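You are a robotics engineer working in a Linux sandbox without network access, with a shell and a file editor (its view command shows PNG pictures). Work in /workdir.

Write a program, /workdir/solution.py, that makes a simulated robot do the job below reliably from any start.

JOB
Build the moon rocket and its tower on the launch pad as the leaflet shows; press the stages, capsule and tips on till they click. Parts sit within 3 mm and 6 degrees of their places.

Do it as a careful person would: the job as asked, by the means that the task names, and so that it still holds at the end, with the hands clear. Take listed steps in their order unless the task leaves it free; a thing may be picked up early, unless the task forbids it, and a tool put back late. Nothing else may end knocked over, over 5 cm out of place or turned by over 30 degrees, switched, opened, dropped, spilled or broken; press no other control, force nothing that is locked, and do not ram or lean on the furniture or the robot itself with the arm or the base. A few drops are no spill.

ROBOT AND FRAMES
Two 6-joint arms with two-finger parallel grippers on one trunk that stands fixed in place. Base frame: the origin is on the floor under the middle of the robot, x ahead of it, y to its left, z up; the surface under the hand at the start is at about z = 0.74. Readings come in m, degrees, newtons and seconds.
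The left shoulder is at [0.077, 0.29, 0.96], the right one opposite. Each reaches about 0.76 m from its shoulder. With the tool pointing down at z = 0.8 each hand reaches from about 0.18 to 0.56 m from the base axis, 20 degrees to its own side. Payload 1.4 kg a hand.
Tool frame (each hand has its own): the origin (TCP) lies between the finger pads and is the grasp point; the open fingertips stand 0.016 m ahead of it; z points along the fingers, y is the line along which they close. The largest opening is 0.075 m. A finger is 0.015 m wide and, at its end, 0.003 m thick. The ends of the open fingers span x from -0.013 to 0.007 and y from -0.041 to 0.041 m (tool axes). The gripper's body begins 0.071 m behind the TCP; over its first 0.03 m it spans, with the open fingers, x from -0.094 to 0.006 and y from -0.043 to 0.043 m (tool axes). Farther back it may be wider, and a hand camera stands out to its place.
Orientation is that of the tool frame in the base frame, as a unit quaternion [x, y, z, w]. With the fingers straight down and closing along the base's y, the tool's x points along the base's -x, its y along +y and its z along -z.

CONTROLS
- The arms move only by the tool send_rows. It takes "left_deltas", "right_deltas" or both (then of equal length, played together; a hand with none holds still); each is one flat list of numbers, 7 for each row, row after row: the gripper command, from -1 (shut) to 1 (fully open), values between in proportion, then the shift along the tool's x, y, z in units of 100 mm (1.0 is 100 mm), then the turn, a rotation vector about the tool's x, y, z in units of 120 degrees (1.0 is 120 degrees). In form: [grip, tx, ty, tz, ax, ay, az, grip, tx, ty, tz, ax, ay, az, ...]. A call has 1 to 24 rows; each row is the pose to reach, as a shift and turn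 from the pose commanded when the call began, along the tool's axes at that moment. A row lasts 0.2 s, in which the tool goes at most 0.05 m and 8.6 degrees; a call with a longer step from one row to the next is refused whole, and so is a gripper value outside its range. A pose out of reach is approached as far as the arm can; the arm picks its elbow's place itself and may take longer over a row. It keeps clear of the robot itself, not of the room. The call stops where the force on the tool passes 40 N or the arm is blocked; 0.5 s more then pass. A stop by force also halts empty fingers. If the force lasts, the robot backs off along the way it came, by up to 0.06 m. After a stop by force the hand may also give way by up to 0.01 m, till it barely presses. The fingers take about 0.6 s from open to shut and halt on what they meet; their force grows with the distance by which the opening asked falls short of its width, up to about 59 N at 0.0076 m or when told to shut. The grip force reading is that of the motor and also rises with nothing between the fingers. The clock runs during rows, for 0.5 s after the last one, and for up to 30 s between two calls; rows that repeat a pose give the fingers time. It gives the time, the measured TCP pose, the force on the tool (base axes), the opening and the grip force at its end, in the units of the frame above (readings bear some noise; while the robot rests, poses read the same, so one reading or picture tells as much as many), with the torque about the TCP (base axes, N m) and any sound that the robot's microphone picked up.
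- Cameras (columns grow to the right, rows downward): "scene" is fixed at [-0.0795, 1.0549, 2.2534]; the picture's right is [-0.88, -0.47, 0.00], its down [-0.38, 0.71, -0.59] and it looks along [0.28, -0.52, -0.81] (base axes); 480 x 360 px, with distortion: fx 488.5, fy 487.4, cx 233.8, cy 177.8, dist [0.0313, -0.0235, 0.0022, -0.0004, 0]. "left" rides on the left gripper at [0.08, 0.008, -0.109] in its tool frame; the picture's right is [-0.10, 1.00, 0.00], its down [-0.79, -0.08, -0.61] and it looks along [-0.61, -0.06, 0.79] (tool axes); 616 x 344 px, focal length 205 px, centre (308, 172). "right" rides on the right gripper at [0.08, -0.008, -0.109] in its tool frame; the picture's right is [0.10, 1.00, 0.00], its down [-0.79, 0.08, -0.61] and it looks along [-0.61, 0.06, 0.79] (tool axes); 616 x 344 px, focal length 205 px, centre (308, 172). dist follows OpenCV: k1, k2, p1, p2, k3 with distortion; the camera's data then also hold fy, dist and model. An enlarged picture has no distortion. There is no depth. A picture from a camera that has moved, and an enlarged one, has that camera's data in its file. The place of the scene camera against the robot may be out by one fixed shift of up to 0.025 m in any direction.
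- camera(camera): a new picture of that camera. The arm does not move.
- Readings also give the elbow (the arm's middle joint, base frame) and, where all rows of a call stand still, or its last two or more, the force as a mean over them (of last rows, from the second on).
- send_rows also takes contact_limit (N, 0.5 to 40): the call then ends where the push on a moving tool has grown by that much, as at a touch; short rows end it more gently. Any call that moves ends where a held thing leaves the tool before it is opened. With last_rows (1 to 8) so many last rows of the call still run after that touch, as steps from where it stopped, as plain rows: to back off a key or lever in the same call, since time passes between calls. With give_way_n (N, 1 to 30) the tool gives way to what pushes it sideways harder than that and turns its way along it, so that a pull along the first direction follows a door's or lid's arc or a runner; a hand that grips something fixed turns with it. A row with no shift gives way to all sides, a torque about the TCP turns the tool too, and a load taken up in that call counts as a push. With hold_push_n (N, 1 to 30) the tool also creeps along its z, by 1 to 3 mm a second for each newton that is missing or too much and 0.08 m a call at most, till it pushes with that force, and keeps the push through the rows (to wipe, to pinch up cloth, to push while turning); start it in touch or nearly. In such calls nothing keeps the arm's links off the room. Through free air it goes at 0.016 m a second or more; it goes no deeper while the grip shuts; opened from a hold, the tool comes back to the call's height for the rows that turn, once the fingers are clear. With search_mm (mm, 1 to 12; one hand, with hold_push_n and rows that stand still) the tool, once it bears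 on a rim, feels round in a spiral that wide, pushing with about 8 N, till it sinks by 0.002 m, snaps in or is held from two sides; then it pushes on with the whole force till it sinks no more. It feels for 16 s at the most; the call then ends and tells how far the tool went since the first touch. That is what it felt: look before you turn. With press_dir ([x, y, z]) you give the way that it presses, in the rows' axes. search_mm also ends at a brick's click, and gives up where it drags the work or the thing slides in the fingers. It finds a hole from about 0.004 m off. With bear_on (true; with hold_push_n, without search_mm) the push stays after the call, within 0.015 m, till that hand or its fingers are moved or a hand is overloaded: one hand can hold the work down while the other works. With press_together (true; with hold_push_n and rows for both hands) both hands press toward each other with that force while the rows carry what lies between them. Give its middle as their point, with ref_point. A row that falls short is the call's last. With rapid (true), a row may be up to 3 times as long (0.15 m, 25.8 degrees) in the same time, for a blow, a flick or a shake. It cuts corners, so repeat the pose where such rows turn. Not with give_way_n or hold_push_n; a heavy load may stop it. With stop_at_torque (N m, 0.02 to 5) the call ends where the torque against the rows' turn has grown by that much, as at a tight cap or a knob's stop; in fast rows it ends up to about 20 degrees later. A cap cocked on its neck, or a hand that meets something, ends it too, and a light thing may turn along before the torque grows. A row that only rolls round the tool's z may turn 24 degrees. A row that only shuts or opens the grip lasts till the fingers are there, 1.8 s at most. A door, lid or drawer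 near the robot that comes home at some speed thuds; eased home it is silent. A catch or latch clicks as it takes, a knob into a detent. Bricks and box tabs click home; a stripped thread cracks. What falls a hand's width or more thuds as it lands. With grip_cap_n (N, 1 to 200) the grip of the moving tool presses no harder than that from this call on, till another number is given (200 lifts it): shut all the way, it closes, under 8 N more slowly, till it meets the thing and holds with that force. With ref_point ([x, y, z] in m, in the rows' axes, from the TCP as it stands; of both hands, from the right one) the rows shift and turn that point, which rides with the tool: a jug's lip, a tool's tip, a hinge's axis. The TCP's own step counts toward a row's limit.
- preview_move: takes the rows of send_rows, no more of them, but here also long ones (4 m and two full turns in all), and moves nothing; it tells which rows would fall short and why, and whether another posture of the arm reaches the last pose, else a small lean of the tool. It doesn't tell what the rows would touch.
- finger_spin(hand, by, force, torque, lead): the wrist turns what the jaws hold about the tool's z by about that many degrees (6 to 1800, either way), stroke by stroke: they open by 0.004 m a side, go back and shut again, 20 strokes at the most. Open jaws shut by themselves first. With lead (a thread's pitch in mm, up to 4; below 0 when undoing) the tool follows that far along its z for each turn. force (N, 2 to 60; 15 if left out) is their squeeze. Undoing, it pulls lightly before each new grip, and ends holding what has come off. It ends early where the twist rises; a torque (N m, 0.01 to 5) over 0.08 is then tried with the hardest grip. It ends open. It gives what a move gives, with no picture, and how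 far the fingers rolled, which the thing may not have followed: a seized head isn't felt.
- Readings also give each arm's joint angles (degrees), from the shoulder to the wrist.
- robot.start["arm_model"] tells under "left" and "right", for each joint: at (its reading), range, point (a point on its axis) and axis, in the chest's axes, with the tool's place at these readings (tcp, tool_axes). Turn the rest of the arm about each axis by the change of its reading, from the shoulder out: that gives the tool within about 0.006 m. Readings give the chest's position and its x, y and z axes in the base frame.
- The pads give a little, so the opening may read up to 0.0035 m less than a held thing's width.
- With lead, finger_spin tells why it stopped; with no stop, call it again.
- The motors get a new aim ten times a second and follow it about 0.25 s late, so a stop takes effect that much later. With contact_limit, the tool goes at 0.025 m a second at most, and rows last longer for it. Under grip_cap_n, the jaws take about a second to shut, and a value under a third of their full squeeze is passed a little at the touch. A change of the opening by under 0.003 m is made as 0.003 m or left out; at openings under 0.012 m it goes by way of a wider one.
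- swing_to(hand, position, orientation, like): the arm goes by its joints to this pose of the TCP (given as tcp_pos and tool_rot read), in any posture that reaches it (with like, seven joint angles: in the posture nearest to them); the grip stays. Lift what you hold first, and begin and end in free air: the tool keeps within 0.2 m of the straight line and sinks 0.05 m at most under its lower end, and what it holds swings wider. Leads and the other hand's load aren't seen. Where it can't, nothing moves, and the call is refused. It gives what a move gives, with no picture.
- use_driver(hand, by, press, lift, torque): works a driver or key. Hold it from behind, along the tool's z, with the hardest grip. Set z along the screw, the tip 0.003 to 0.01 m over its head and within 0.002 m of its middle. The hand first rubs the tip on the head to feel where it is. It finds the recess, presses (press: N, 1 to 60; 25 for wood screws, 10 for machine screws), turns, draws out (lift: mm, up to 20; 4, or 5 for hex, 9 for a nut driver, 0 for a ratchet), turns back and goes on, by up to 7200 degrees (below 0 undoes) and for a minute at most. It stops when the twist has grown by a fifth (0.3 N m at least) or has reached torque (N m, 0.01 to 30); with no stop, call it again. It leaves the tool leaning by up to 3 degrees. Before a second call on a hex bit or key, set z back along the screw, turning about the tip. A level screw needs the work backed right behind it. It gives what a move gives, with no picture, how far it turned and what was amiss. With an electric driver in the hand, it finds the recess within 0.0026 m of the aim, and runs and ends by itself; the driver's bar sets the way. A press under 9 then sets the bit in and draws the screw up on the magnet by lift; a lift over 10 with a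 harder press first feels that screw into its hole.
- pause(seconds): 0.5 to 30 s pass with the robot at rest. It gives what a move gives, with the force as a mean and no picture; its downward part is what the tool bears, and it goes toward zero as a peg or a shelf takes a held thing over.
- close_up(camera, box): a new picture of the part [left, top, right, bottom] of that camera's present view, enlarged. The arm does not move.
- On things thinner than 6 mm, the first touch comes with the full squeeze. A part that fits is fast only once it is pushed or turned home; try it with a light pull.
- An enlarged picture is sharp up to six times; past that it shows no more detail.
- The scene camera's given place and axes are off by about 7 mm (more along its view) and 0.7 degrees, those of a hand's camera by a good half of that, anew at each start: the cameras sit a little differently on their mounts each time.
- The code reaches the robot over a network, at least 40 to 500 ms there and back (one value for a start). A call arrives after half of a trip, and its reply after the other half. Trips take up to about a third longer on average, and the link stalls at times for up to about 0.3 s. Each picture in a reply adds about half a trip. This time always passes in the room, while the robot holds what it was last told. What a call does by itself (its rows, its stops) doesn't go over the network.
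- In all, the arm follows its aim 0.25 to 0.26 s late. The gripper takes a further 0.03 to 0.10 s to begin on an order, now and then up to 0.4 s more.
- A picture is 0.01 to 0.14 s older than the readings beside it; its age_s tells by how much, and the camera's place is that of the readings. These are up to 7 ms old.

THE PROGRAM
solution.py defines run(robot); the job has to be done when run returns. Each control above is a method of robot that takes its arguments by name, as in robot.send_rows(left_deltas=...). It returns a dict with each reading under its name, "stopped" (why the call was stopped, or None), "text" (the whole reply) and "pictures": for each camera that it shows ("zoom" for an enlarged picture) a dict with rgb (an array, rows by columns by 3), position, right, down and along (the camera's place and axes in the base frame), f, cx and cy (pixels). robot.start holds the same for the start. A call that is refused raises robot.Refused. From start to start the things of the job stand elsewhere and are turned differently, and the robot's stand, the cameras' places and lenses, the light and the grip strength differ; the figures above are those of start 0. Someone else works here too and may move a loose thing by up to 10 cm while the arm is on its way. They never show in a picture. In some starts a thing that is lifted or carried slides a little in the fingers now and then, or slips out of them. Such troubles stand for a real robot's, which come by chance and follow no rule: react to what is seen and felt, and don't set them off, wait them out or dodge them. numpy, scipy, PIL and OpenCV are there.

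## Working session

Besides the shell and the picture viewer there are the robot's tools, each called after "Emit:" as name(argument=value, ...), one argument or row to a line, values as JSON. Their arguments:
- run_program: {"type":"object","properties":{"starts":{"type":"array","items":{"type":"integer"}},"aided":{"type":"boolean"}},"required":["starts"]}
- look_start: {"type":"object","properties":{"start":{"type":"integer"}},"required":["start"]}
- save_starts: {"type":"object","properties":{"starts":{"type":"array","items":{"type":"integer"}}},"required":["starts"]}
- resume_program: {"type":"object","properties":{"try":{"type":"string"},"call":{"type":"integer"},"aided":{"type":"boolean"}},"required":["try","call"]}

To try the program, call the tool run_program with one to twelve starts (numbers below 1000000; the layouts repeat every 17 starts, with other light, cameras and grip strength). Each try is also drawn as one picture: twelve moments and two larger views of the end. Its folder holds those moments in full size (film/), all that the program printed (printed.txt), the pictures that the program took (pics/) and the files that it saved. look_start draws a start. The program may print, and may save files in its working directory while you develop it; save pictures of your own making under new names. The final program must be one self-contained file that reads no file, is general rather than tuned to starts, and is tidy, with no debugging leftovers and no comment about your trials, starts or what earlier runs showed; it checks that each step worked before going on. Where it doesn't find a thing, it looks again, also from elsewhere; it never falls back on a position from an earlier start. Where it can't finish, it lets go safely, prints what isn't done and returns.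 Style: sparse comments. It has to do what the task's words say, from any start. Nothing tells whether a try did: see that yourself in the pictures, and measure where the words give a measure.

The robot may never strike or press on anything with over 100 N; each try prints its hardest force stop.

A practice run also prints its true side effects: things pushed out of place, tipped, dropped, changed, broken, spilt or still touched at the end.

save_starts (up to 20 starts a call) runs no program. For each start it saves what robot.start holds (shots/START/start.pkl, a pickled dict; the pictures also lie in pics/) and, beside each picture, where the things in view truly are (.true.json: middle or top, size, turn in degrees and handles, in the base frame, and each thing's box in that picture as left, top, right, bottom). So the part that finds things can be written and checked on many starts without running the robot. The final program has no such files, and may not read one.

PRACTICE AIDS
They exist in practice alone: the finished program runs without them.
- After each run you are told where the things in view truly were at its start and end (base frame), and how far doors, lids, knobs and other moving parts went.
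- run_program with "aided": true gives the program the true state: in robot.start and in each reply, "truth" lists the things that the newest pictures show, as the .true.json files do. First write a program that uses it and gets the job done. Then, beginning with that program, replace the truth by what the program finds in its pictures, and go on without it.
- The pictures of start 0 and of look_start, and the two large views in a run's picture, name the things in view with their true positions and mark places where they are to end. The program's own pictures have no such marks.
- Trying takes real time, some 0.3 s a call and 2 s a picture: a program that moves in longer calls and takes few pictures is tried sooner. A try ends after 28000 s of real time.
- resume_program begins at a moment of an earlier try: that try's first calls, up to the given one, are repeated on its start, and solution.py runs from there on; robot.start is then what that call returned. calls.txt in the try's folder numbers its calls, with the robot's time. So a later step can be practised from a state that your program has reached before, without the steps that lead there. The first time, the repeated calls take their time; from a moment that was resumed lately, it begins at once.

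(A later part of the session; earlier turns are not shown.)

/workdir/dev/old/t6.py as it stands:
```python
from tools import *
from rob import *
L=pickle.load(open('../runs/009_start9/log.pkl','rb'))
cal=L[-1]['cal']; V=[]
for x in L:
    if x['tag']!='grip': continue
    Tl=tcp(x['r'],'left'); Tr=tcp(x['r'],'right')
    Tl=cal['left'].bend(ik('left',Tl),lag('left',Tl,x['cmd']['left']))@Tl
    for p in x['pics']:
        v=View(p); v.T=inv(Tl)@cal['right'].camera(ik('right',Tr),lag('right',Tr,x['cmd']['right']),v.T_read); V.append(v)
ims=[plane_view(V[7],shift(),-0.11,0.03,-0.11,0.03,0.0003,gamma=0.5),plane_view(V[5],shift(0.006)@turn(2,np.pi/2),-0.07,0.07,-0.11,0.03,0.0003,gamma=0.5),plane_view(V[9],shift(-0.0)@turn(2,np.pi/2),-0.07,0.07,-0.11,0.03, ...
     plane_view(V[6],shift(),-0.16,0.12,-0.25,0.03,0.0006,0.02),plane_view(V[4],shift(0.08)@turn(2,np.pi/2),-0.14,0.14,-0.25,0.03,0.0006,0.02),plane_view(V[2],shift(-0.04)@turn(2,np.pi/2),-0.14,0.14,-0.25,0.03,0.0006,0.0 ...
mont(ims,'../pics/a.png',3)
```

```bash
cd /workdir; cat dev/parts.py dev/room.py dev/find.py
```

```text
from shapes import *
from functools import lru_cache, reduce
from itertools import product

UPWARD, DOWNWARD, OUTWARD = (0, 1), (0, -1), (1, 0)
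PINS = [(x, y) for x in (-36, 36) for y in (-17, 17)]
SOCKET = (78, 50)


def square(x, y, half):
    return [(x - half, y - half), (x + half, y - half), (x + half, y + half), (x - half, y + half)]


def peg(radius, foot, top, chamfer):
    return [(radius, foot), (radius, top - chamfer), (radius - chamfer, top)]


def pad_shape():
    s = Shape().box(-99.4, 99.4, -74.7, 74.7, -15.4, 0).box(-11, 11, -5.1, 5.1, 0, 10.5).circle(28.1, 0, UPWARD)
    for at in PINS:
        s.lathe([(4, 0), (4, 11.4)], at)
    for y in (-66, 66):
        s.line((-99, y, 0), (99, y, 0), EZ)
    return s.prism(square(*SOCKET, 15.85), 2, 0, 13.6).loop(square(*SOCKET, 11.4), 13.6)


def tail_shape():
    def whole(P):
        return (np.abs(P[:, 0]) > 2.3) | (P[:, 2] < 18)
    s = Shape().lathe([(22, 0), (22, 48)], keep=whole).circle(22, 8, OUTWARD).circle(19.9, 48, UPWARD, keep=whole)
    for y in (-1, 1):
        for x in (-2.25, 2.25):
            s.line((x, y * 21.9, 18), (x, y * 21.9, 48), y * EY).line((x, y * 21.9, 48), (x, y * 19, 48), EZ, step=0.6)
        s.line((-2.25, y * 21.9, 18), (2.25, y * 21.9, 18), y * EY, step=1)
    return s


def fin_shape():
    s = Shape().prism([(-13.1, 0), (26, 0), (26, 22.7), (-1.6, 55), (-13.1, 55)], 0, -2, 2)
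    s.lathe([(4, 18), (4, 35)], (0, -22), keep=lambda P: P[:, 1] < -18.6).box(-2, 2, -19, -13, 18, 35, False)
    for x in (-1, 1):
        for z, n in ((18, -EZ), (35, EZ)):
            s.line((2 * x, -18.5, z), (2 * x, -13.1, z), x * EX, n, step=1)
    return s


def booster_shape():
    s = Shape()
    for y in (-17, 17):
        s.lathe([(11, 0), (7.5, 12), (12.5, 12), (12.5, 122), *peg(6, 122, 137, 1.5)], (0, y))
    return s.box(-2.5, 2.5, -5, 5, 30, 40, False).box(-2.5, 2.5, -5, 5, 92, 102, False)


def first_shape():
    s = Shape().lathe([(17.2, 0), (18.8, 1.6), (18.8, 10), (22, 10), (22, 84), *peg(12, 84, 110, 2)])
    return s.circle(22, 30.5, OUTWARD).circle(22, 37, OUTWARD)


def yoke_shape():
    s = Shape().lathe([(22, 0), (22, 14)]).hole(13.8, 14)
    for at in PINS:
        s.lathe([(12.5, 0), (12.5, 4)], at).hole(7.7, 4, at)
    return s


def tip_shape():
    return Shape().lathe([(12.5, 0), (12.5, 13), (10.7, 21.2), (7, 29), (1.2, 35)]).circle(7.2, 0, DOWNWARD)


def second_shape():
    s = Shape().lathe([(22, 0), (22, 14), (17.5, 26), (17.5, 46), *peg(8, 46, 55, 1)])
    return s.circle(17.5, 34, OUTWARD).circle(17.5, 38, OUTWARD).circle(13.2, 0, DOWNWARD)


def capsule_shape():
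    return Shape().lathe([(17.5, 0), (17.5, 11), (7.5, 27), *peg(3.5, 27, 34, 1)])


def spike_shape():
    return Shape().lathe([(7.5, 0), (7.5, 16), (4, 21), (1, 31)], smooth=30)


def tower_shape():
    return Shape().box(-11, 11, -11, 11, 0, 170)


FIN_STAND = Shape().box(-8.7, -2.9, -7.8, 26, 0, 10.2).box(2.9, 8.7, -7.8, 26, 0, 10.2).done()
MAT_PEGS = reduce(lambda s, at: s.lathe([(4, 0), (4, 9)], at), product((177, 212), (580, 670)), Shape()).done()
TOWER_STAND = Shape().box(-16, 16, -16, 16, 0, 13.5).done()

FINGER_OUTER = [(5.4, 2.9, 16), (6, 7.7, -12.5), (5.9, 25.5, -55)]
FINGER_INNER = [(5.4, 1.2, 16), (-7.6, 1.2, 20.3), (-24.1, 1.2, 0), (-36.7, 1.5, -20), (-59.2, 4.2, -35)]


@lru_cache(8)
def gripper_shape(width):
    """The fingers as their own camera sees them, and the body behind them."""
    s = Shape().box(-95, 9, -width / MM / 2 - 30, width / MM / 2 + 30, -110, -60, False)
    for side in (-1, 1):
        outer, inner = ((np.array(line) + (0, width / MM / 2, 0)) * (1, side, 1) for line in (FINGER_OUTER, FINGER_INNER))
        for line in (outer, inner):
            for a, b in zip(line, line[1:]):
                s.line(a, b, EX, step=1.5 if a[2] > -5 else 3)
        face = np.c_[np.full(3, 6), np.full(3, side * width / MM / 2), outer[:, 2]]
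        s.solid([*outer[:2], *face[:2], *inner[:3], (-30, side * width / MM / 2, -12)])
        s.solid([*outer[1:], *face[1:], *inner[2:], (-90, side * width / MM / 2, -62), outer[2] - (0, 0, 12)])
    return s.done()
from parts import *

MAT_SIZE = np.array([0.32, 0.8])
MAT = Shape().box(0, 320, 0, 800, -8, 0).done()
CARD = Shape().box(0, 1, -210, 210, 0, 297).done()
LEAFLET = Shape().prism([(0, -6), (272, 138), (272, 156), (0, 260)], 1, -214, 214, False).done()
WALL = Shape().box(0, 1200, -100, 0, -100, 800, False).done()
NONE, GROUND, GREY, DARK, RED, GOLD = range(6)


def lattice(low, high, step, z=0.0):
    x, y = np.meshgrid(np.arange(low[0], high[0], step), np.arange(low[1], high[1], step), indexing='ij')
    return np.stack([x, y, np.full(x.shape, z)], -1)


def clear_of_fingers(view):
    image = np.ones((view.h, view.w), np.uint8)
    for shape, T, _ in view.near:
        view.paint(image, shape, T, 0, max(3, int(view.f / 100)))
    return image


def cloth_mask(view, rim=0):
    red, blue = np.moveaxis(chroma(view.rgb) - view.cast, -1, 0)
    mask = cv2.morphologyEx(np.uint8((blue - red > 0.55) & (blue > 0.15)), cv2.MORPH_OPEN, np.ones((7, 7)))
    if mask.any():
        cv2.fillConvexPoly(mask, cv2.convexHull(cv2.findNonZero(cv2.dilate(mask, np.ones((2 * rim + 1,) * 2)))), 1)
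    return mask


def mat_corner(views):
    """The mat's near right corner, to the nearest grid line."""
    P = lattice((0.1, -0.6), (0.9, 0.8), 0.005, MAT_Z)
    votes = sum(v.sample((2 * green_mask(v.rgb) - 1) * clear_of_fingers(v), P) for v in views)
    total = cv2.integral(np.tanh(votes / 2))
    i, j = np.rint(MAT_SIZE / 0.005).astype(int)
    boxes = total[i:, j:] - total[:-i, j:] - total[i:, :-j] + total[:-i, :-j]
    corner = P[np.unravel_index(np.argmax(boxes), boxes.shape)]
    fit = fit_pose(MAT, shift(*corner), views, (0.01, 0.01) + (1e-5,) * 4, 0.012)
    return np.round(fit.T[:2, 3], 2)


class Room:
    """The mat, the table under it and the leaflet behind it."""

    def __init__(self, corner):
        self.low, self.high = corner, corner + MAT_SIZE
        self.table = corner - (0.06, 0.29), self.high + (0.3, 0.2)
        self.leaflet = []
        self.fixtures = [(MAT_PEGS, shift(*corner, MAT_Z)), (WALL, shift(0, corner[1] - 0.325, TABLE_Z))]

    def inset(self, P, box=None):
        low, high = box or (self.low, self.high)
        return np.minimum(*(np.minimum(P[..., k] - low[k], high[k] - P[..., k]) for k in (0, 1)))

    def floor(self, P, margin=0.0):
        return np.where(self.inset(P) > -margin, MAT_Z, TABLE_Z)

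    def labels(self, view, known=()):
        """For each pixel: bare ground, the colour of what hides it, or nothing to go by."""
        small = view.on_plane(np.moveaxis(np.mgrid[1.5:view.h:4, 1.5:view.w:4][::-1], 0, -1), MAT_Z)
        mat, table = (cv2.resize(self.inset(small, box).clip(-1, 1), (view.w, view.h)) for box in (None, self.table))
        free = clear_of_fingers(view) * (table > 0)
        for shape, T in (*self.leaflet, *known):
            view.paint(free, shape, T, 0, 2)
        light = cv2.GaussianBlur(view.rgb, (0, 0), 1.2).max(2)
        red, blue = np.moveaxis(chroma(view.rgb) - view.cast * (light[..., None] < 245), -1, 0)
        free[cloth_mask(view, 7) > 0] = 0
        green = (red < -0.19) & (mat > -0.006)
        wood = blue[(free > 0) & (mat < -0.01)]
        pale = min(np.percentile(wood, 60), -0.2) if len(wood) > 2000 else -0.36
        wood = (blue < np.where(light < 245, 0.6 * pale - 0.025, -0.1)) & (red > -0.06) & (mat < 0.006)
        levels = [np.percentile(light[m], 60) if m.sum() > 1000 else usual for m, usual in ((green & (free > 0), 110), (wood & (free > 0), 190))]
        dark = light < np.where(mat > 0, 0.5 * levels[0], 0.42 * levels[1])
        out = np.select([(red > 0.5) & (light > 35), (blue < -0.68) & (light > 35), dark, green | wood], [RED, GOLD, DARK, GROUND], GREY)
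        return (out * free).astype(np.uint8)

    def find_leaflet(self, views):
        """It stands where no picture shows the table; it leans back from the front edge of that patch."""
        P = lattice((self.high[0] - 0.03, self.low[1] - 0.15), self.high + (0.22, 0), 0.004, TABLE_Z)
        seen = np.array([v.sample(self.labels(v), P) for v in views])
        covered = (seen > GROUND).sum(0) > 3 * (seen == GROUND).sum(0)
        covered = cv2.morphologyEx(covered.astype(np.uint8), cv2.MORPH_CLOSE, np.ones((3, 3)))
        count, parts, stats, _ = cv2.connectedComponentsWithStats(cv2.morphologyEx(covered, cv2.MORPH_OPEN, np.ones((5, 25))))
        if count < 2:
            return
        patch = parts == 1 + np.argmax(stats[1:, cv2.CC_STAT_AREA])
        columns = np.nonzero(patch.any(0))[0]
        x, y = P[patch.argmax(0)[columns], columns, :2].T
        slope, base = theilslopes(x, y, method='joint')[:2]
        y = y[np.abs(x - base - slope * y) < 0.012]
        middle = (y.min() + y.max()) / 2
        lean = shift(z=0.007) @ turn(1, rad(29))
        T = shift(base + slope * middle - 0.009, middle, TABLE_Z) @ turn(2, -np.arctan(slope)) @ lean
        self.leaflet = [(LEAFLET, fit_pose(CARD, T, views, (0.006, 0.02, 1e-5, 1e-5, 1e-5, 0.03), 0.02).T @ inv(lean))]

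    def find_cloth(self, views):
        P = lattice((self.low[0], self.high[1]), self.high + 0.3, 0.01, TABLE_Z + 0.015)
        seen = np.array([v.sample((1 + cloth_mask(v)) * clear_of_fingers(v), P) for v in views])
        patch = P[(seen == 2).sum(0) > 0.4 * (seen > 0).sum(0) + 0.5, :2] / MM
        if len(patch) > 20:
            pile = Shape().solid([(*p + rim, z) for p in patch for rim in square(0, 0, 10) for z in (0, 40)])
            self.fixtures.append((pile.done(), shift(z=TABLE_Z)))


def colour_cast(views):
    """How far the camera shows the mat off its usual colour."""
    return np.median(np.vstack([chroma(v.rgb)[green_mask(v.rgb)][::20] for v in views]), 0) - (-0.31, -0.16)
from room import *

LEVELS = np.array([3, 12, 24, 42, 75, 115]) * MM
CELL = 0.003
AGREES = {GREY: np.float32([0, -0.8, 1, 0.7, 0.2, 0.2]), DARK: np.float32([0, -0.7, 0.8, 1, 0.2, 0.2]),
          RED: np.float32([0, -1, 0.2, 0.2, 1, 0.3]), GOLD: np.float32([0, -1, 0.1, 0.1, 0.1, 1])}


class Kind:
    """A sort of part. fold: how many turns about its axis look alike (0: all); tilts: how it can rest."""

    def __init__(self, name, shape, colour, fold, tilts):
        self.name, self.shape, self.colour, self.fold = name, shape.done(), colour, fold
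        self.need = 0.28 + 0.3 * np.exp(-shape.radius / 0.03)
        self.rests = []
        for tilt in tilts:
            T = turn(1, rad(tilt)) @ shift(*-shape.middle)
            self.rests.append(shift(z=-apply(T, shape.points)[:, 2].min()) @ T)
        P = lattice((-shape.radius - 0.01,) * 2, (shape.radius + 0.01,) * 2, 0.002)
        P = np.concatenate([P.reshape(-1, 3) + EZ * z for z in LEVELS])
        rng = np.random.default_rng(0)
        self.patterns = []
        for rest in self.rests:
            d = shape.distance(apply(inv(rest), P))
            column = d.reshape(len(LEVELS), -1)
            above = np.minimum.accumulate(column[::-1])[::-1].ravel()
            self.patterns.append([rng.permutation(P[m])[:70] for m in (d < -0.0005, (above > 0.003) & (d < 0.007))])
        P = rng.uniform(shape.low, shape.high, (4000, 3))
        self.core = P[shape.distance(P) < -0.001][:200]
        P, skin = np.vstack([shape.points, shape.edges[:, :3], self.core]), []
        apart = norm(P - shape.middle, axis=1)
        for _ in range(70):
            skin.append(P[np.argmax(apart)])
            apart = np.minimum(apart, norm(P - skin[-1], axis=1))
        self.skin = np.array(skin)

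    def resting(self, T, room):
        """The pose, laid flat on the floor unless the part is near the mat's edge."""
        middle = apply(T, self.shape.middle)
        inset = room.inset(apply(T, self.shape.points))
        rest = min(self.rests, key=lambda rest: abs(np.arccos(rest[2, 2]) - np.arccos(T[2, 2].clip(-1, 1))))
        if inset.min() < 0 < inset.max() or abs(np.arccos(rest[2, 2]) - np.arccos(T[2, 2].clip(-1, 1))) > rad(7):
            return shift(z=max(0, np.max(room.floor(apply(T, self.skin), -0.003) - apply(T, self.skin)[:, 2]))) @ T
        along = T[:2, 0 if rest[2, 2] > 0.99 else 2]
        flat = shift(*middle[:2], room.floor(middle)) @ turn(2, np.arctan2(along[1], along[0])) @ rest
        return flat if rest[2, 2] > 0.99 or not self.fold or abs(T[2, 1]) < 0.12 else T

    def yaws(self, rest):
        upright = rest[2, 2] > 0.99
        span = 2 * np.pi / (self.fold if upright and self.fold else 1)
        step = min(0.35, 0.007 / self.shape.radius)
        return np.zeros(1) if upright and not self.fold else np.linspace(0, span, int(span / step) + 1, endpoint=False)


PAD = Kind('launch pad', pad_shape(), GREY, 1, [0])
TOWER = Kind('launch tower', tower_shape(), RED, 4, [0, 90])
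BOOSTER = Kind('booster pair', booster_shape(), GREY, 2, [0, 90])
FIRST = Kind('first stage', first_shape(), GREY, 0, [0, 90])
YOKE = Kind('yoke', yoke_shape(), GREY, 2, [0])
SECOND = Kind('second stage', second_shape(), GREY, 0, [0, 98, 112])
TAIL = Kind('tail unit', tail_shape(), DARK, 2, [0, 90])
FIN = Kind('fin', fin_shape(), RED, 1, [0])
CAPSULE = Kind('capsule', capsule_shape(), GOLD, 0, [0, 122])
TIP = Kind('booster tip', tip_shape(), RED, 0, [0, 101])
SPIKE = Kind('spike', spike_shape(), DARK, 0, [0, 90])
KIT = [PAD, TOWER, BOOSTER, BOOSTER, FIRST, YOKE, SECOND, TAIL, FIN, FIN, CAPSULE, TIP, TIP, TIP, TIP, SPIKE]


def views_of(P, views, count=4):
    """The pictures that show most of the points largest, from so many camera places."""
    ranked = []
    for v in views:
        seen = v.sample(np.ones((v.h, v.w), bool), P)
        for shape, T, _ in v.near if seen.any() else ():
            seen &= ~shape.hides(apply(inv(T), P), apply(inv(T), v.T[:3, 3]))
        ranked.append((seen.mean() * v.f / norm(P.mean(0) - v.T[:3, 3]), seen, v))
    ranked.sort(key=lambda r: -r[0])
    shown, out = {}, []
    for size, seen, v in ranked:
        place = tuple(np.round(v.T[:3, 3], 3))
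        if size > 0.2 * ranked[0][0] and (seen & ~shown.get(place, np.False_)).mean() > 0.2 and (place in shown or len(shown) < count):
            shown[place] = seen | shown.get(place, False)
            out.append(v)
    return out


class EdgeMap:
    """Edge strength by direction round a point, at about a millimetre a pixel."""

    def __init__(self, view, point, radius):
        self.view, self.centre, self.half = view, view.project(point), int(radius / MM * 1.2) + 4
        self.zoom = view.f * MM / max(0.03, (point - view.T[:3, 3]) @ view.T[:3, 2])
        M = np.c_[np.eye(2) * self.zoom, self.centre - self.half * self.zoom]
        image = cv2.warpAffine(view.blurred(max(1, 1.2 * self.zoom)), M, (2 * self.half + 1,) * 2,
                               flags=cv2.INTER_LINEAR | cv2.WARP_INVERSE_MAP, borderMode=cv2.BORDER_REPLICATE)
        grad = np.stack(np.gradient(np.log(image + 18), axis=(0, 1))[::-1], -1)
        grad = grad * 2 - 1.2 * grad.mean(2, keepdims=True)
        z = ((grad[..., 0] + 1j * grad[..., 1]) ** 2).mean(2)
        power = np.abs(z) / (np.abs(z) + 0.05 ** 2)
        self.maps = []
        for k in range(8):
            m = cv2.dilate(np.float32(power * np.maximum(0, np.cos(np.angle(z) - k * np.pi / 4)) ** 2), np.ones((2, 2)))
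            self.maps.append(cv2.GaussianBlur(m, (0, 0), 0.8) - 0.6 * cv2.blur(m, (15, 15)))
        self.maps = np.array(self.maps)

    def match(self, shape, T, steps, others):
        """Summed edge strength under the outline for each shift of the pose, and the number of points."""
        P, D = visible_outline(shape, T, self.view, others, 50)
        W, middle = apply(T, P), apply(T, shape.middle)
        uv = self.view.project(W)
        along = self.view.project(W + 1e-4 * D @ T[:3, :3].T) - uv
        k = np.rint(np.arctan2(along[:, 0], -along[:, 1]) / (np.pi / 8)).astype(int) % 8
        at = (uv - self.centre + (self.view.project(middle + steps) - self.view.project(middle))[:, None]) / self.zoom
        u, v = np.moveaxis(np.rint(at + self.half).astype(int).clip(0, 2 * self.half), -1, 0)
        return self.maps[k, v, u].sum(1), len(P)


def slide(shape, poses, views, steps, others=()):
    """Each pose at the shift that lays it best on the edges, best first."""
    middles = np.array([apply(T, shape.middle) for T in poses])
    radius = shape.radius + norm(steps, axis=1).max() + norm(middles - middles.mean(0), axis=1).max()
    maps, out = [EdgeMap(v, middles.mean(0), radius) for v in views], []
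    for T in poses:
        sums, counts = zip(*[m.match(shape, T, steps, others) for m in maps])
        score = sum(sums) / (sum(counts) + 20)
        out.append((score.max(), shift(*steps[np.argmax(score)]) @ T))
    return [T for _, T in sorted(out, key=lambda o: -o[0])]


def overlap(kind, T, others):
    return max([(shape.distance(apply(inv(To) @ T, kind.core)) < -0.001).mean() for shape, To in others] + [0])


class Search:
    """Finds parts in a patch of the table: colours voted into cells propose poses, and edges settle them."""

    def __init__(self, room, views, low, high, known=()):
        self.room, self.views, self.known = room, views, list(known)
        self.ground = lattice(np.maximum(low, room.table[0]), np.minimum(high, room.high + (0.13, 0.2)), CELL)
        self.ground[..., 2] = room.floor(self.ground)

    def screens(self):
        return [(shape, T, -0.0012) for shape, T in self.known]

    def vote(self):
        self.labels = {id(v): self.room.labels(v, self.known) for v in self.views}
        self.votes = np.zeros((6, len(LEVELS)) + self.ground.shape[:2], np.float32)
        cells = np.ones(self.ground.shape[:2], bool)
        for level, z in enumerate(LEVELS):
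            seen = np.array([v.sample(self.labels[id(v)], self.ground[cells] + EZ * z) for v in self.views])
            self.votes[:, level, cells] = [(seen == label).sum(0) for label in range(6)]
            if level == 0:
                cells = cv2.dilate(np.uint8(self.votes[2:, 0].sum(0) > self.votes[GROUND, 0]), np.ones((9, 9))) > 0
                self.votes[GROUND, 1:, ~cells] = 1

    def proposals(self, kind, count):
        seen, ground = self.votes[1:].sum(0), self.votes[GROUND] + 0.3 * self.votes[DARK]
        inside = (np.tensordot(AGREES[kind.colour], self.votes, 1) + 0.1) / (seen + 0.6)
        outside = (np.minimum(seen, 1.5 * ground) + 0.3) / (seen + 0.6)
        likely = cv2.dilate(np.uint8(inside[:2].max(0) > 0.35), np.ones((11, 11) if kind.shape.holes else (3, 3))) > 0
        for shape, T in self.known:
            near = likely & (norm(self.ground - apply(T, shape.middle), axis=-1) < shape.radius + 0.02)
            likely[near] = shape.distance(apply(inv(T), self.ground[near] + EZ * 0.01)) > 0.004
        rim = int(kind.shape.radius / CELL) + 6
        maps = [np.pad(m, ((0, 0), (rim, rim), (rim, rim)), constant_values=c) for m, c in ((inside, 0), (outside, 0.6))]
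        i, j = np.nonzero(likely)
        flat, found = np.ravel_multi_index((0 * i, i + rim, j + rim), maps[0].shape), []
        for rest, pattern in zip(kind.rests, kind.patterns):
            for yaw in kind.yaws(rest):
                cells, score = np.arange(len(flat)), 0
                for values, P, weight in zip(maps, pattern, (1, 0.8)):
                    u, v = np.rint(apply(turn(2, yaw), P)[:, :2] / CELL).astype(int).T
                    steps = (np.searchsorted(LEVELS, P[:, 2]) * values.shape[1] + u) * values.shape[2] + v
                    mean = values.ravel()[flat[cells, None] + steps].mean(1)
                    cells, score = cells[mean > 0.1], (score + weight * mean)[mean > 0.1]
                found += [(score[k], self.ground[i[cells[k]], j[cells[k]]], yaw, rest) for k in np.argsort(-score)[:150]]
        found.sort(key=lambda f: -f[0])
        places, alive, spots = np.array([f[1] for f in found]), np.ones(len(found), bool), []
        while alive.any() and len(spots) < count:
            apart = norm(places - places[np.argmax(alive)], axis=1)
            poses = {}
            for _, at, yaw, rest in (found[k] for k in np.nonzero(apart < 0.008 + 0.3 * kind.shape.radius)[0]):
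                poses.setdefault((id(rest), yaw), (at, yaw, rest))
            alive &= apart > 0.01 + 0.3 * kind.shape.radius
            spots.append([shift(*at) @ turn(2, yaw) @ rest for k, (at, yaw, rest) in enumerate(poses.values()) if k < 20 or yaw == 0])
        return spots

    def judge(self, kind, T, views):
        fit = fit_pose(kind.shape, T, views, (0.004, 0.004, 0.003, 0.12, 0.12, 0.2), 0.005, self.screens(), 200)
        seen = np.concatenate([v.sample(self.labels[id(v)], apply(fit.T, kind.core)) for v in views])
        colour = AGREES[kind.colour][seen].clip(0).sum() / max((seen != NONE).sum(), 30)
        middle, lowest = apply(fit.T, kind.shape.middle), apply(fit.T, kind.shape.points)[:, 2].min()
        sound = TABLE_Z - 0.005 < lowest < self.room.floor(middle, 0.03) + 0.006 and overlap(kind, fit.T, self.known) < 0.1
        fit.margin = fit.score * min(1, colour / 0.55) * min(1, fit.count / 60) * sound - kind.need
        return fit

    def astride(self, kind, T):
        """The pose on the other level and tipped over the mat's edge, where that is near."""
        middle = apply(T, kind.shape.middle)
        if abs(self.room.inset(middle)) > 0.8 * kind.shape.radius or kind is PAD:
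            return []
        out = unit([self.room.inset(middle - 1e-4 * e) - self.room.inset(middle) for e in np.eye(3)])
        foot = np.r_[middle[:2], self.room.floor(middle)]
        tipped = [pose(rotv(np.cross(EZ, out) * k * 0.004 / kind.shape.radius), (*foot[:2], TABLE_Z + 0.005)) for k in (1.5, 3)]
        return [P @ shift(*-foot) @ T for P in (*tipped, shift(*foot[:2], MAT_Z + TABLE_Z - foot[2]))]

    def settle(self, kind, poses):
        views = views_of(apply(poses[0], kind.core[:60]), self.views)
        if not views:
            return None
        steps = lattice((-0.009,) * 2, (0.01,) * 2, 0.0015).reshape(-1, 3)
        poses = slide(kind.shape, poses, views, steps, self.screens())
        poses = poses[:3] + list({round(T[2, 2], 2): T for T in poses[:2:-1]}.values())
        poses = slide(kind.shape, poses + [P for T in poses for P in self.astride(kind, T)], views, steps, self.screens())
        best = max((self.judge(kind, T, views) for T in poses[:3]), key=lambda f: f.margin)
        return max(best, self.judge(kind, best.T, views), key=lambda f: f.margin)

    def find(self, kinds):
        """Poses for as many of the kinds as can be found; the surest are taken first."""
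        missing, found = list(kinds), []
        for sure, enough, count in ((0.2, 0.2, 2), (0.2, 0.15, 5), (0.15, 0, 10)):
            if missing:
                self.vote()
            for kind in dict.fromkeys(missing):
                fits = []
                for poses in self.proposals(kind, count + 2 * (missing.count(kind) - 1)):
                    if kind in missing and overlap(kind, poses[0], self.known) < 0.3:
                        fits += filter(None, [self.settle(kind, poses)])
                        self.accept(kind, fits, sure, missing, found)
                self.accept(kind, fits, enough, missing, found)
        return found

    def accept(self, kind, fits, margin, missing, found):
        for fit in sorted(fits, key=lambda f: -f.margin):
            if kind in missing and fit.margin > margin and overlap(kind, fit.T, self.known) < 0.1:
                missing.remove(kind)
                found.append((kind, fit))
                self.known.append((kind.shape, fit.T))
```

```bash
cd /workdir; cat dev/shapes.py; cat dev/tools.py; cat dev/t6.py; ls runs | tail -12
```

```text
from vis import *
from scipy.spatial import ConvexHull
from scipy.stats import theilslopes


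class Shape:
    """A rigid body made of turned and flat-faced pieces, given in millimetres."""

    def __init__(self):
        self.solids, self.cones, self.rows, self.holes = [], [], [], []

    def line(self, a, b, n1, n2=None, step=2.0):
        a, b = np.array(a, float), np.array(b, float)
        k = max(1, int(round(norm(b - a) / step)))
        P = a + (b - a) * (np.arange(k)[:, None] + 0.5) / k
        self.rows.append(np.c_[P * MM, np.tile(np.r_[unit(b - a), unit(n1), unit(n1 if n2 is None else n2)], (k, 1))])
        return self

    def circle(self, r, z, n1, n2=None, at=(0, 0), keep=None, step=2.0):
        """n1 and n2 are the (outward, upward) normals of the faces that meet in the circle."""
        a = np.linspace(0, 2 * np.pi, max(16, int(2 * np.pi * r / step)), endpoint=False) + 0.05
        out = np.c_[np.cos(a), np.sin(a), 0 * a]
        P = out * r + (*at, z)
        rows = np.c_[P * MM, np.cross(EZ, out), unit(out * n1[0] + EZ * n1[1]), unit(out * (n2 or n1)[0] + EZ * (n2 or n1)[1])]
        self.rows.append(rows if keep is None else rows[keep(P)])
        return self

    def solid(self, points):
        planes = np.unique(np.round(ConvexHull(np.array(points, float) * MM).equations, 6), axis=0)
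        self.solids.append((planes, np.array(points, float) * MM))
        return self

    def lathe(self, profile, at=(0, 0), smooth=25, keep=None):
        """The profile runs from the bottom to the top as (radius, height) pairs."""
        p = np.array([(0, profile[0][1]), *profile, (0, profile[-1][1])], float)
        d = unit(np.diff(p, axis=0))
        n = np.c_[d[:, 1], -d[:, 0]]
        ring = np.c_[np.cos(np.arange(12) * np.pi / 6), np.sin(np.arange(12) * np.pi / 6)]
        piece = []
        for i in range(1, len(p) - 1):
            if d[i - 1] @ d[i] < np.cos(rad(smooth)):
                self.circle(p[i, 0], p[i, 1], tuple(n[i - 1]), tuple(n[i]), at, keep)
            if p[i + 1, 1] > p[i, 1]:
                self.cones.append(np.r_[at, p[i], p[i + 1]] * MM)
            piece.append(np.c_[ring * p[i, 0] + at, np.full(12, p[i, 1])])
            if i == len(p) - 2 or d[i - 1, 0] * d[i, 1] - d[i - 1, 1] * d[i, 0] < -1e-6:
                if np.ptp(np.vstack(piece)[:, 2]) > 0:
                    self.solid(np.vstack(piece))
                piece = piece[-1:]
        return self

    def prism(self, outline, axis, low, high, edges=True):
        """A convex outline, counter-clockwise about the given coordinate axis, drawn out along it."""
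        ends = [np.roll(np.c_[np.full(len(outline), c), outline], axis, 1) for c in (low, high)]
        e = np.eye(3)[axis]
        side = unit(np.cross(np.roll(ends[0], -1, 0) - ends[0], e))
        for i in range(len(outline) if edges else 0):
            self.line(ends[0][i], ends[1][i], side[i - 1], side[i])
            for V, n in zip(ends, (-e, e)):
                self.line(V[i], V[(i + 1) % len(V)], side[i], n)
        return self.solid(np.vstack(ends))

    def box(self, x0, x1, y0, y1, z0, z1, edges=True):
        return self.prism([(x0, y0), (x1, y0), (x1, y1), (x0, y1)], 2, z0, z1, edges)

    def hole(self, r, top, at=(0, 0)):
        self.holes.append(np.r_[at, r] * MM)
        return self.circle(r, top, (0, 1), at=at).circle(r, 0, (0, -1), at=at)

    def loop(self, corners, z, n=EZ):
        for a, b in zip(corners, corners[1:] + corners[:1]):
            self.line((*a, z), (*b, z), n)
        return self

    def done(self):
        self.edges = np.vstack(self.rows) if self.rows else np.zeros((0, 12))
        self.cones = np.array(self.cones).reshape(-1, 6)
        self.planes = np.vstack([s[0] for s in self.solids]).astype(np.float32)
        self.first = np.cumsum([0] + [len(s[0]) for s in self.solids[:-1]])
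        self.points = np.vstack([s[1] for s in self.solids])
        self.low, self.high = self.points.min(0), self.points.max(0)
        self.middle = (self.low + self.high) / 2
        self.radius = norm(self.points - self.middle, axis=1).max()
        return self

    def distance(self, P):
        """A lower bound of each point's distance from the body; below 0 inside."""
        d = np.asarray(P, np.float32) @ self.planes[:, :3].T + self.planes[:, 3]
        d = np.maximum.reduceat(d, self.first, axis=-1).min(-1)
        for x, y, r in self.holes:
            d = np.maximum(d, r - np.hypot(P[..., 0] - x, P[..., 1] - y))
        return d

    def hides(self, P, eye, slack=0.0004):
        """Which of the points lie behind the body as seen from the eye; all in the body's frame."""
        out = np.zeros(len(P), bool)
        d = P - eye
        t = np.clip((d @ (self.middle - eye)) / (d * d).sum(1), 0, 1)
        near = norm(eye + d * t[:, None] - self.middle, axis=1) < self.radius + max(0, -slack)
        if near.any():
            a = P[near].astype(np.float32) @ self.planes[:, :3].T + (self.planes[:, 3] + np.float32(slack))
            b = self.planes[:, :3] @ eye.astype(np.float32) + (self.planes[:, 3] + np.float32(slack))
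            with np.errstate(divide='ignore', invalid='ignore'):
                t = a / (a - b)
            enter = np.maximum.reduceat(np.where(a > 0, np.where(b > 0, 2, t), 0), self.first, axis=1)
            leave = np.minimum.reduceat(np.where((b > 0) & (a <= 0), t, 1), self.first, axis=1)
            out[near] = (enter < leave).any(1)
        return out

    def outline(self, eye):
        """Points and directions of the edges and contours that face the eye."""
        E = self.edges
        to_eye = unit(eye - E[:, :3])
        facing = np.maximum((E[:, 6:9] * to_eye).sum(1), (E[:, 9:12] * to_eye).sum(1)) > 0.03
        P, D = [E[facing, :3]], [E[facing, 3:6]]
        for x, y, r0, z0, r1, z1 in self.cones:
            c = (r0 + (r1 - r0) * (eye[2] - z0) / (z1 - z0)) / np.hypot(eye[0] - x, eye[1] - y)
            if abs(c) < 0.98:
                k = max(1, int(np.hypot(z1 - z0, r1 - r0) / 0.0015))
                for a in np.arctan2(eye[1] - y, eye[0] - x) + np.array([-1, 1]) * np.arccos(c):
                    A, B = (np.array([x + r * np.cos(a), y + r * np.sin(a), z]) for r, z in ((r0, z0), (r1, z1)))
                    P.append(A + (B - A) * (np.arange(k)[:, None] + 0.5) / k)
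                    D.append(np.tile(unit(B - A), (k, 1)))
        return np.vstack(P), np.vstack(D)


class Group:
    """Shapes that move as one; their poses are given in the group's frame."""

    def __init__(self, members, middle):
        self.members, self.middle = members, middle

    def outline(self, eye):
        lines = [(T, *shape.outline(apply(inv(T), eye))) for shape, T in self.members]
        return np.vstack([apply(T, P) for T, P, _ in lines]), np.vstack([D @ T[:3, :3].T for T, _, D in lines])

    def hides(self, P, eye):
        return np.any([shape.hides(apply(inv(T), P), apply(inv(T), eye)) for shape, T in self.members], 0)


def visible_outline(shape, T, view, others=(), most=400):
    eye = view.T[:3, 3]
    P, D = shape.outline(apply(inv(T), eye))
    W = apply(T, P)
    uv = view.project(W)
    keep = np.nonzero((uv > 3).all(1) & (uv < (view.w - 4, view.h - 4)).all(1) & ((W - eye) @ view.T[:3, 2] > 0.02))[0]
    keep = keep[np.linspace(0, len(keep) - 1, min(len(keep), 2 * most)).astype(int)]
    keep = keep[~shape.hides(P[keep], apply(inv(T), eye))]
    for other, To, *slack in (*others, *view.near):
        keep = keep[~other.hides(apply(inv(To), W[keep]), apply(inv(To), eye), *slack)]
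    keep = keep[np.linspace(0, len(keep) - 1, min(len(keep), most)).astype(int)]
    return P[keep], D[keep]


def edge_profiles(view, uv, n, reach):
    """Edge strength along each normal, within reach pixels either way; also the step between samples."""
    step = max(1.0, reach / 7)
    image = view.blurred(step)
    k = np.arange(-int(np.ceil(reach / step)) - 2, int(np.ceil(reach / step)) + 3) * step
    at = (uv[:, None] + n[:, None] * k[:, None]).astype(np.float32)
    side = (n[:, None, ::-1] * (1, -1) * 1.3 * step).astype(np.float32)
    v = sum(cv2.remap(image, at + s * side, None, cv2.INTER_LINEAR, borderMode=cv2.BORDER_REPLICATE) for s in (-1, 0, 1)) / 3
    level = cv2.blur(v, (7, 1), borderType=cv2.BORDER_REPLICATE)[:, 1:-1] + 18
    g = (v[:, 2:] - v[:, :-2]) / level
    mean = g.mean(2)
    return np.sqrt(mean ** 2 + 3 * ((g - mean[..., None]) ** 2).sum(2)), k[1:-1], step


def find_edges(view, uv, n, reach):
    """Offsets and strengths of the three best edges on each normal."""
    g, k, step = edge_profiles(view, uv, n, reach)
    a, b, c = g[:, :-2], g[:, 1:-1], g[:, 2:]
    peak = np.where((b >= a) & (b > c), b, 0)
    offset = k[1:-1] + step * 0.5 * (a - c) / np.minimum(a - 2 * b + c, -1e-6)
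    best = np.argsort(-peak, axis=1)[:, :3]
    peak, offset = np.take_along_axis(peak, best, 1), np.take_along_axis(offset, best, 1)
    power = peak ** 2 / (peak ** 2 + 0.07 ** 2) * np.sqrt(peak / (peak.max(1, keepdims=True) + 1e-6))
    return np.where(peak > 0, offset, 0), power


def edge_rows(shape, T, view, P, D):
    W = apply(T, P)
    uv = view.project(W)
    tangent = view.project(W + 1e-4 * D @ T[:3, :3].T) - uv
    n = unit(tangent)[:, ::-1] * (1, -1)
    Pc = apply(inv(view.T), W)
    g = np.c_[n, -(n * Pc[:, :2]).sum(1) / Pc[:, 2]] * (view.f / Pc[:, 2:]) @ view.T[:3, :3].T
    seen = np.clip(norm(tangent, axis=1) / 1e-4 * Pc[:, 2] / view.f, 0, 1)
    return uv, n, np.c_[g, np.cross(W - apply(T, shape.middle), g)], seen


class Fit:
    def __init__(self, T, score, count, cov):
        self.T, self.score, self.count, self.cov = T, score, count, cov


def fit_pose(shape, T, views, spread=(0.01,) * 3 + (0.2,) * 3, reach=0.005, others=(), most=300, axes=None, fine=2.5):
    """Moves the shape till its outline lies on the pictures' edges. spread: how far the first guess may be out."""
    T0, centre = T, shape.middle
    A = np.kron(np.eye(2), np.eye(3) if axes is None else axes)
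    prior = A @ np.diag(np.asarray(spread, float) ** -2) @ A.T
    scale = [v.f / norm(apply(T, centre) - v.T[:3, 3]) for v in views]
    steps = max(1, int(np.ceil(np.log(max(reach * max(scale) / fine, 1.01)) / np.log(1.7))))
    H, hit, count = prior, 0.0, 0.0
    for it in range(steps + 2):
        if it in (0, 2, steps):
            samples = [visible_outline(shape, T, v, others, most if it >= steps else most // 2) for v in views]
        J, offset, power, width, seen = [], [], [], [], []
        for v, (P, D), s in zip(views, samples, scale):
            if len(P) > 5:
                px = max(fine, reach * s / 1.7 ** it) if it < steps else fine
                uv, n, rows, w = edge_rows(shape, T, v, P, D)
                o, p = find_edges(v, uv, n, px)
                J.append(rows), offset.append(o), power.append(p), width.append(np.full(len(P), px)), seen.append(w)
        if not J:
            return Fit(T0, 0.0, 0, np.linalg.inv(prior))
        J, offset, power, width, seen = map(np.concatenate, (J, offset, power, width, seen))
        back = gap(T @ shift(*centre), T0 @ shift(*centre))
        x = np.zeros(6)
        for narrow in (0.6, 0.4, 0.28, 0.22):
            sigma = width * narrow
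            like = power * np.exp(-0.5 * ((offset - (J @ x)[:, None]) / sigma[:, None]) ** 2)
            total = like.sum(1)
            w = seen * total / (total + 0.15) / (sigma ** 2 + 0.5) / 6
            H = prior + (J.T * w) @ J
            x = np.linalg.solve(H, prior @ back + J.T @ (w * (like * offset).sum(1) / (total + 1e-9)))
        T = moved(T @ shift(*centre), x) @ shift(*-centre)
        hit = (power * np.exp(-0.5 * ((offset - (J @ x)[:, None]) / 0.8) ** 2)).max(1) @ seen
        count = seen.sum()
    return Fit(T, hit / max(count, 1), count, np.linalg.inv(H))
from vis import *
import pickle,time,sys
sys.path.insert(0,'/workdir')
from mont import mont
np.set_printoptions(precision=2,suppress=True,linewidth=170)
def ortho(v,x0,x1,y0,y1,z,res):
    X,Y=np.meshgrid(np.arange(x1,x0,-res),np.arange(y1,y0,-res),indexing='ij')
    uv=v.project(np.stack([X,Y,X*0+z],-1)).astype(np.float32)
    return cv2.remap(v.rgb,uv[...,0],uv[...,1],cv2.INTER_CUBIC)[:,:,::-1].copy()
def gridlines(im,x0,x1,y0,y1,res,step=0.1):
    for x in np.arange(np.ceil(x0/step)*step,x1,step):
        r=int(round((x1-x)/res)); cv2.line(im,(0,r),(im.shape[1],r),(255,0,255),1); cv2.putText(im,'%.2f'%x,(2,r-2),0,0.4,(255,0,0),1)
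    for y in np.arange(np.ceil(y0/step)*step,y1,step):
        c=int(round((y1-y)/res)); cv2.line(im,(c,0),(c,im.shape[0]),(255,0,255),1); cv2.putText(im,'%.2f'%y,(c+2,12),0,0.4,(255,0,0),1)
    return im
def plane_view(v,F,u0,u1,w0,w1,res,step=0.01,gamma=0.7,lines=True):
    """rectify on the x-z plane of frame F: x to the right, z up"""
    U,W=np.meshgrid(np.arange(u0,u1,res),np.arange(w1,w0,-res))
    uv=v.project(apply(F,np.stack([U,U*0,W],-1))).astype(np.float32)
    im=cv2.remap(v.rgb,uv[...,0],uv[...,1],cv2.INTER_CUBIC)[:,:,::-1]
    im=np.ascontiguousarray((255*(im/255.)**gamma).astype(np.uint8)); o=im.copy()
    for x in np.arange(np.ceil(u0/step)*step,u1,step):
        c=int(round((x-u0)/res)); cv2.line(o,(c,0),(c,im.shape[0] if lines else 8),(255,0,255),1); cv2.putText(im,'%g'%round(x*1000),(c+1,10),0,0.35,(255,0,0),1)
    for z in np.arange(np.ceil(w0/step)*step,w1,step):
        r=int(round((w1-z)/res)); cv2.line(o,(0,r),(im.shape[1] if lines else 8,r),(255,0,255),1); cv2.putText(im,'%g'%round(z*1000),(1,r-1),0,0.35,(255,0,0),1)
    return cv2.addWeighted(im,0.7,o,0.3,0)
from shapes import *
def draw(v,items,scale=1,gamma=0.8,others=()):
    im=np.ascontiguousarray((255*(v.rgb[:,:,::-1]/255.)**gamma).astype(np.uint8))
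    if scale!=1: im=cv2.resize(im,None,fx=scale,fy=scale,interpolation=cv2.INTER_CUBIC)
    for k,(s,T) in enumerate(items):
        P,D=visible_outline(s,T,v,list(others)+[o for j,o in enumerate(items) if j!=k],1500)
        for p in (v.project(apply(T,P))+0.5)*scale-0.5: cv2.circle(im,(int(p[0]*16),int(p[1]*16)),10,(255,0,255),-1,cv2.LINE_AA,4)
    return im
from tools import *
from plan import *
PARK={'left':rad([50,-20,115,50,0,0]),'right':rad([-12,-25,120,55,0,0])}
K={k.name:k for k in KIT}
def arm_body(arm,q):
    s=Shape(); oct=np.vstack([np.eye(3),-np.eye(3),unit(list(product((-1,1),repeat=3)))])
    for P,r in ((hand_points(arm.tool(q),OPEN),HAND[:,3]),(limb_points(arm,q),LIMB_RADII)):
        s.solid((P[:,None]+r[:,None,None]*oct).reshape(-1,3)/MM)
    return s.done(),np.eye(4)
class A(Arm):
    def __init__(s,h,cal,eye): s.hand=h; s.cal=cal; s.eye=eye; s.q=PARK[h]; s.play=np.zeros(6); s.opening=s.width=0.05; s.held=None
SEATS=[(TAIL,shift(),.045,0)]+[(FIN,turn(2,a)@shift(y=.036),.045,0) for a in (0,np.pi)]+[(BOOSTER,shift(x),.06,0) for x in (-.036,.036)]+[(FIRST,shift(z=.038),.115,.3),(YOKE,shift(z=.122),.045,0)]+[(TIP,shift(x*MM,y*MM,.126),.05,.3) for x,y in PINS]+[(SECOND,shift(z=.136),.045,.3),(CAPSULE,shift(z=.182),.04,.3),(SPIKE,shift(z=.209),.035,0),(TOWER,shift(.078,.05),.04,0)]
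if __name__=='__main__':
  print({k.name:len(h.H) for k,h in HOLDS.items()},len(HAND))
  for s in map(int,sys.argv[1:]):
    f,R0,cals,eyes=pickle.load(open(f'/tmp/fd{s}.pkl','rb')); R=Room(R0.low); R.leaflet=R0.leaflet; R.fixtures+=R0.fixtures[2:]
    arms=[A(h,cals[h],eyes[h]) for h in BASE]; th=[[K[n],K[n].resting(T,R),False] for n,T in f]; pad=[T for k,T,_ in th if k is PAD][0]
    R.fixtures+=[(FIN_STAND if k is FIN else TOWER_STAND,T) for k,T,_ in th if k in(FIN,TOWER)]
    txt='';t0=time.time()
    for kind,seat,rise,press in SEATS:
        t=min([t for t in th if t[0] is kind and not t[2]],key=lambda t:norm(t[1][:3,3]-pad[:3,3])); txt+=' '+kind.name[:3]+kind.name.split()[-1][:2]+':'
        for hop in range(5):
            bodies=[(k.shape,T) for k,T,_ in (u for u in th if u is not t)]+R.fixtures+R.leaflet
            sp={None:Space(R,bodies)}
            for a,b in zip(arms,arms[::-1]):
                robot=[(TRUNK,a.cal.base()),arm_body(b,PARK[b.hand])]; sp[a]=Space(R,bodies+robot); sp[a,'robot']=Space(R,robot)
            m=Planner(arms,kind,sp).plan(t[1],pad@seat,rise,press)
            if m is None: txt+='FAIL%s'%(t[1][:2,3]); break
            a=m.arm; T0,T1=m.start@m.H,m.end@m.H
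            tilt=lambda T:deg(np.arccos(-T[2,2]))*(1 if T[2,0]>0 else -1)
            a.held=None; a.opening=a.width=m.width+0.01; ok=Space(R,bodies+[(kind.shape,t[1])]).route(a,a.joints(T0@shift(z=-BACK))) is not None
            a.q=a.joints(shift(z=LIFT)@T0@shift(z=-.03)); a.held=type('X',(),{'kind':kind}); a.hold=inv(m.H); a.opening=a.width=m.width
            ok2=sp[a].route(a,a.joints(shift(z=rise)@T1 if m.rest is None else shift(z=LIFT)@T1@shift(z=-.03))) is not None; a.q=a.joints(T1@shift(z=-BACK))
            txt+='%s%.1f(%d,%d|%.0f,%.0f)%s%s%s'%(a.hand[0].upper(),m.cost,tilt(T0),tilt(T1),*(1000*sp[None].hand(np.array([T0,T1]),m.width+.004)),'' if ok else '!in','' if ok2 else '!out','' if m.rest is None else 'u' if m.rest[2,2]>.99 else 'l')
            if m.rest is None: break
            t[1]=m.rest
        t[1],t[2]=pad@seat,True
    print(s,'%.0fs'%(time.time()-t0),' '.join(x for x in txt.split(' ') if 'FAIL' in x or '!' in x or ']' in x or x.count('(')>2 or any(c+d+'.' in x for c in 'LR' for d in '6789')),'hops',txt.count('('),flush=True)
017_start1
017_start2
017_start3
017_start4
018_start1
018_start4
019_start4
020_start11
020_start4
021_start11
021_start2
021_start4
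```

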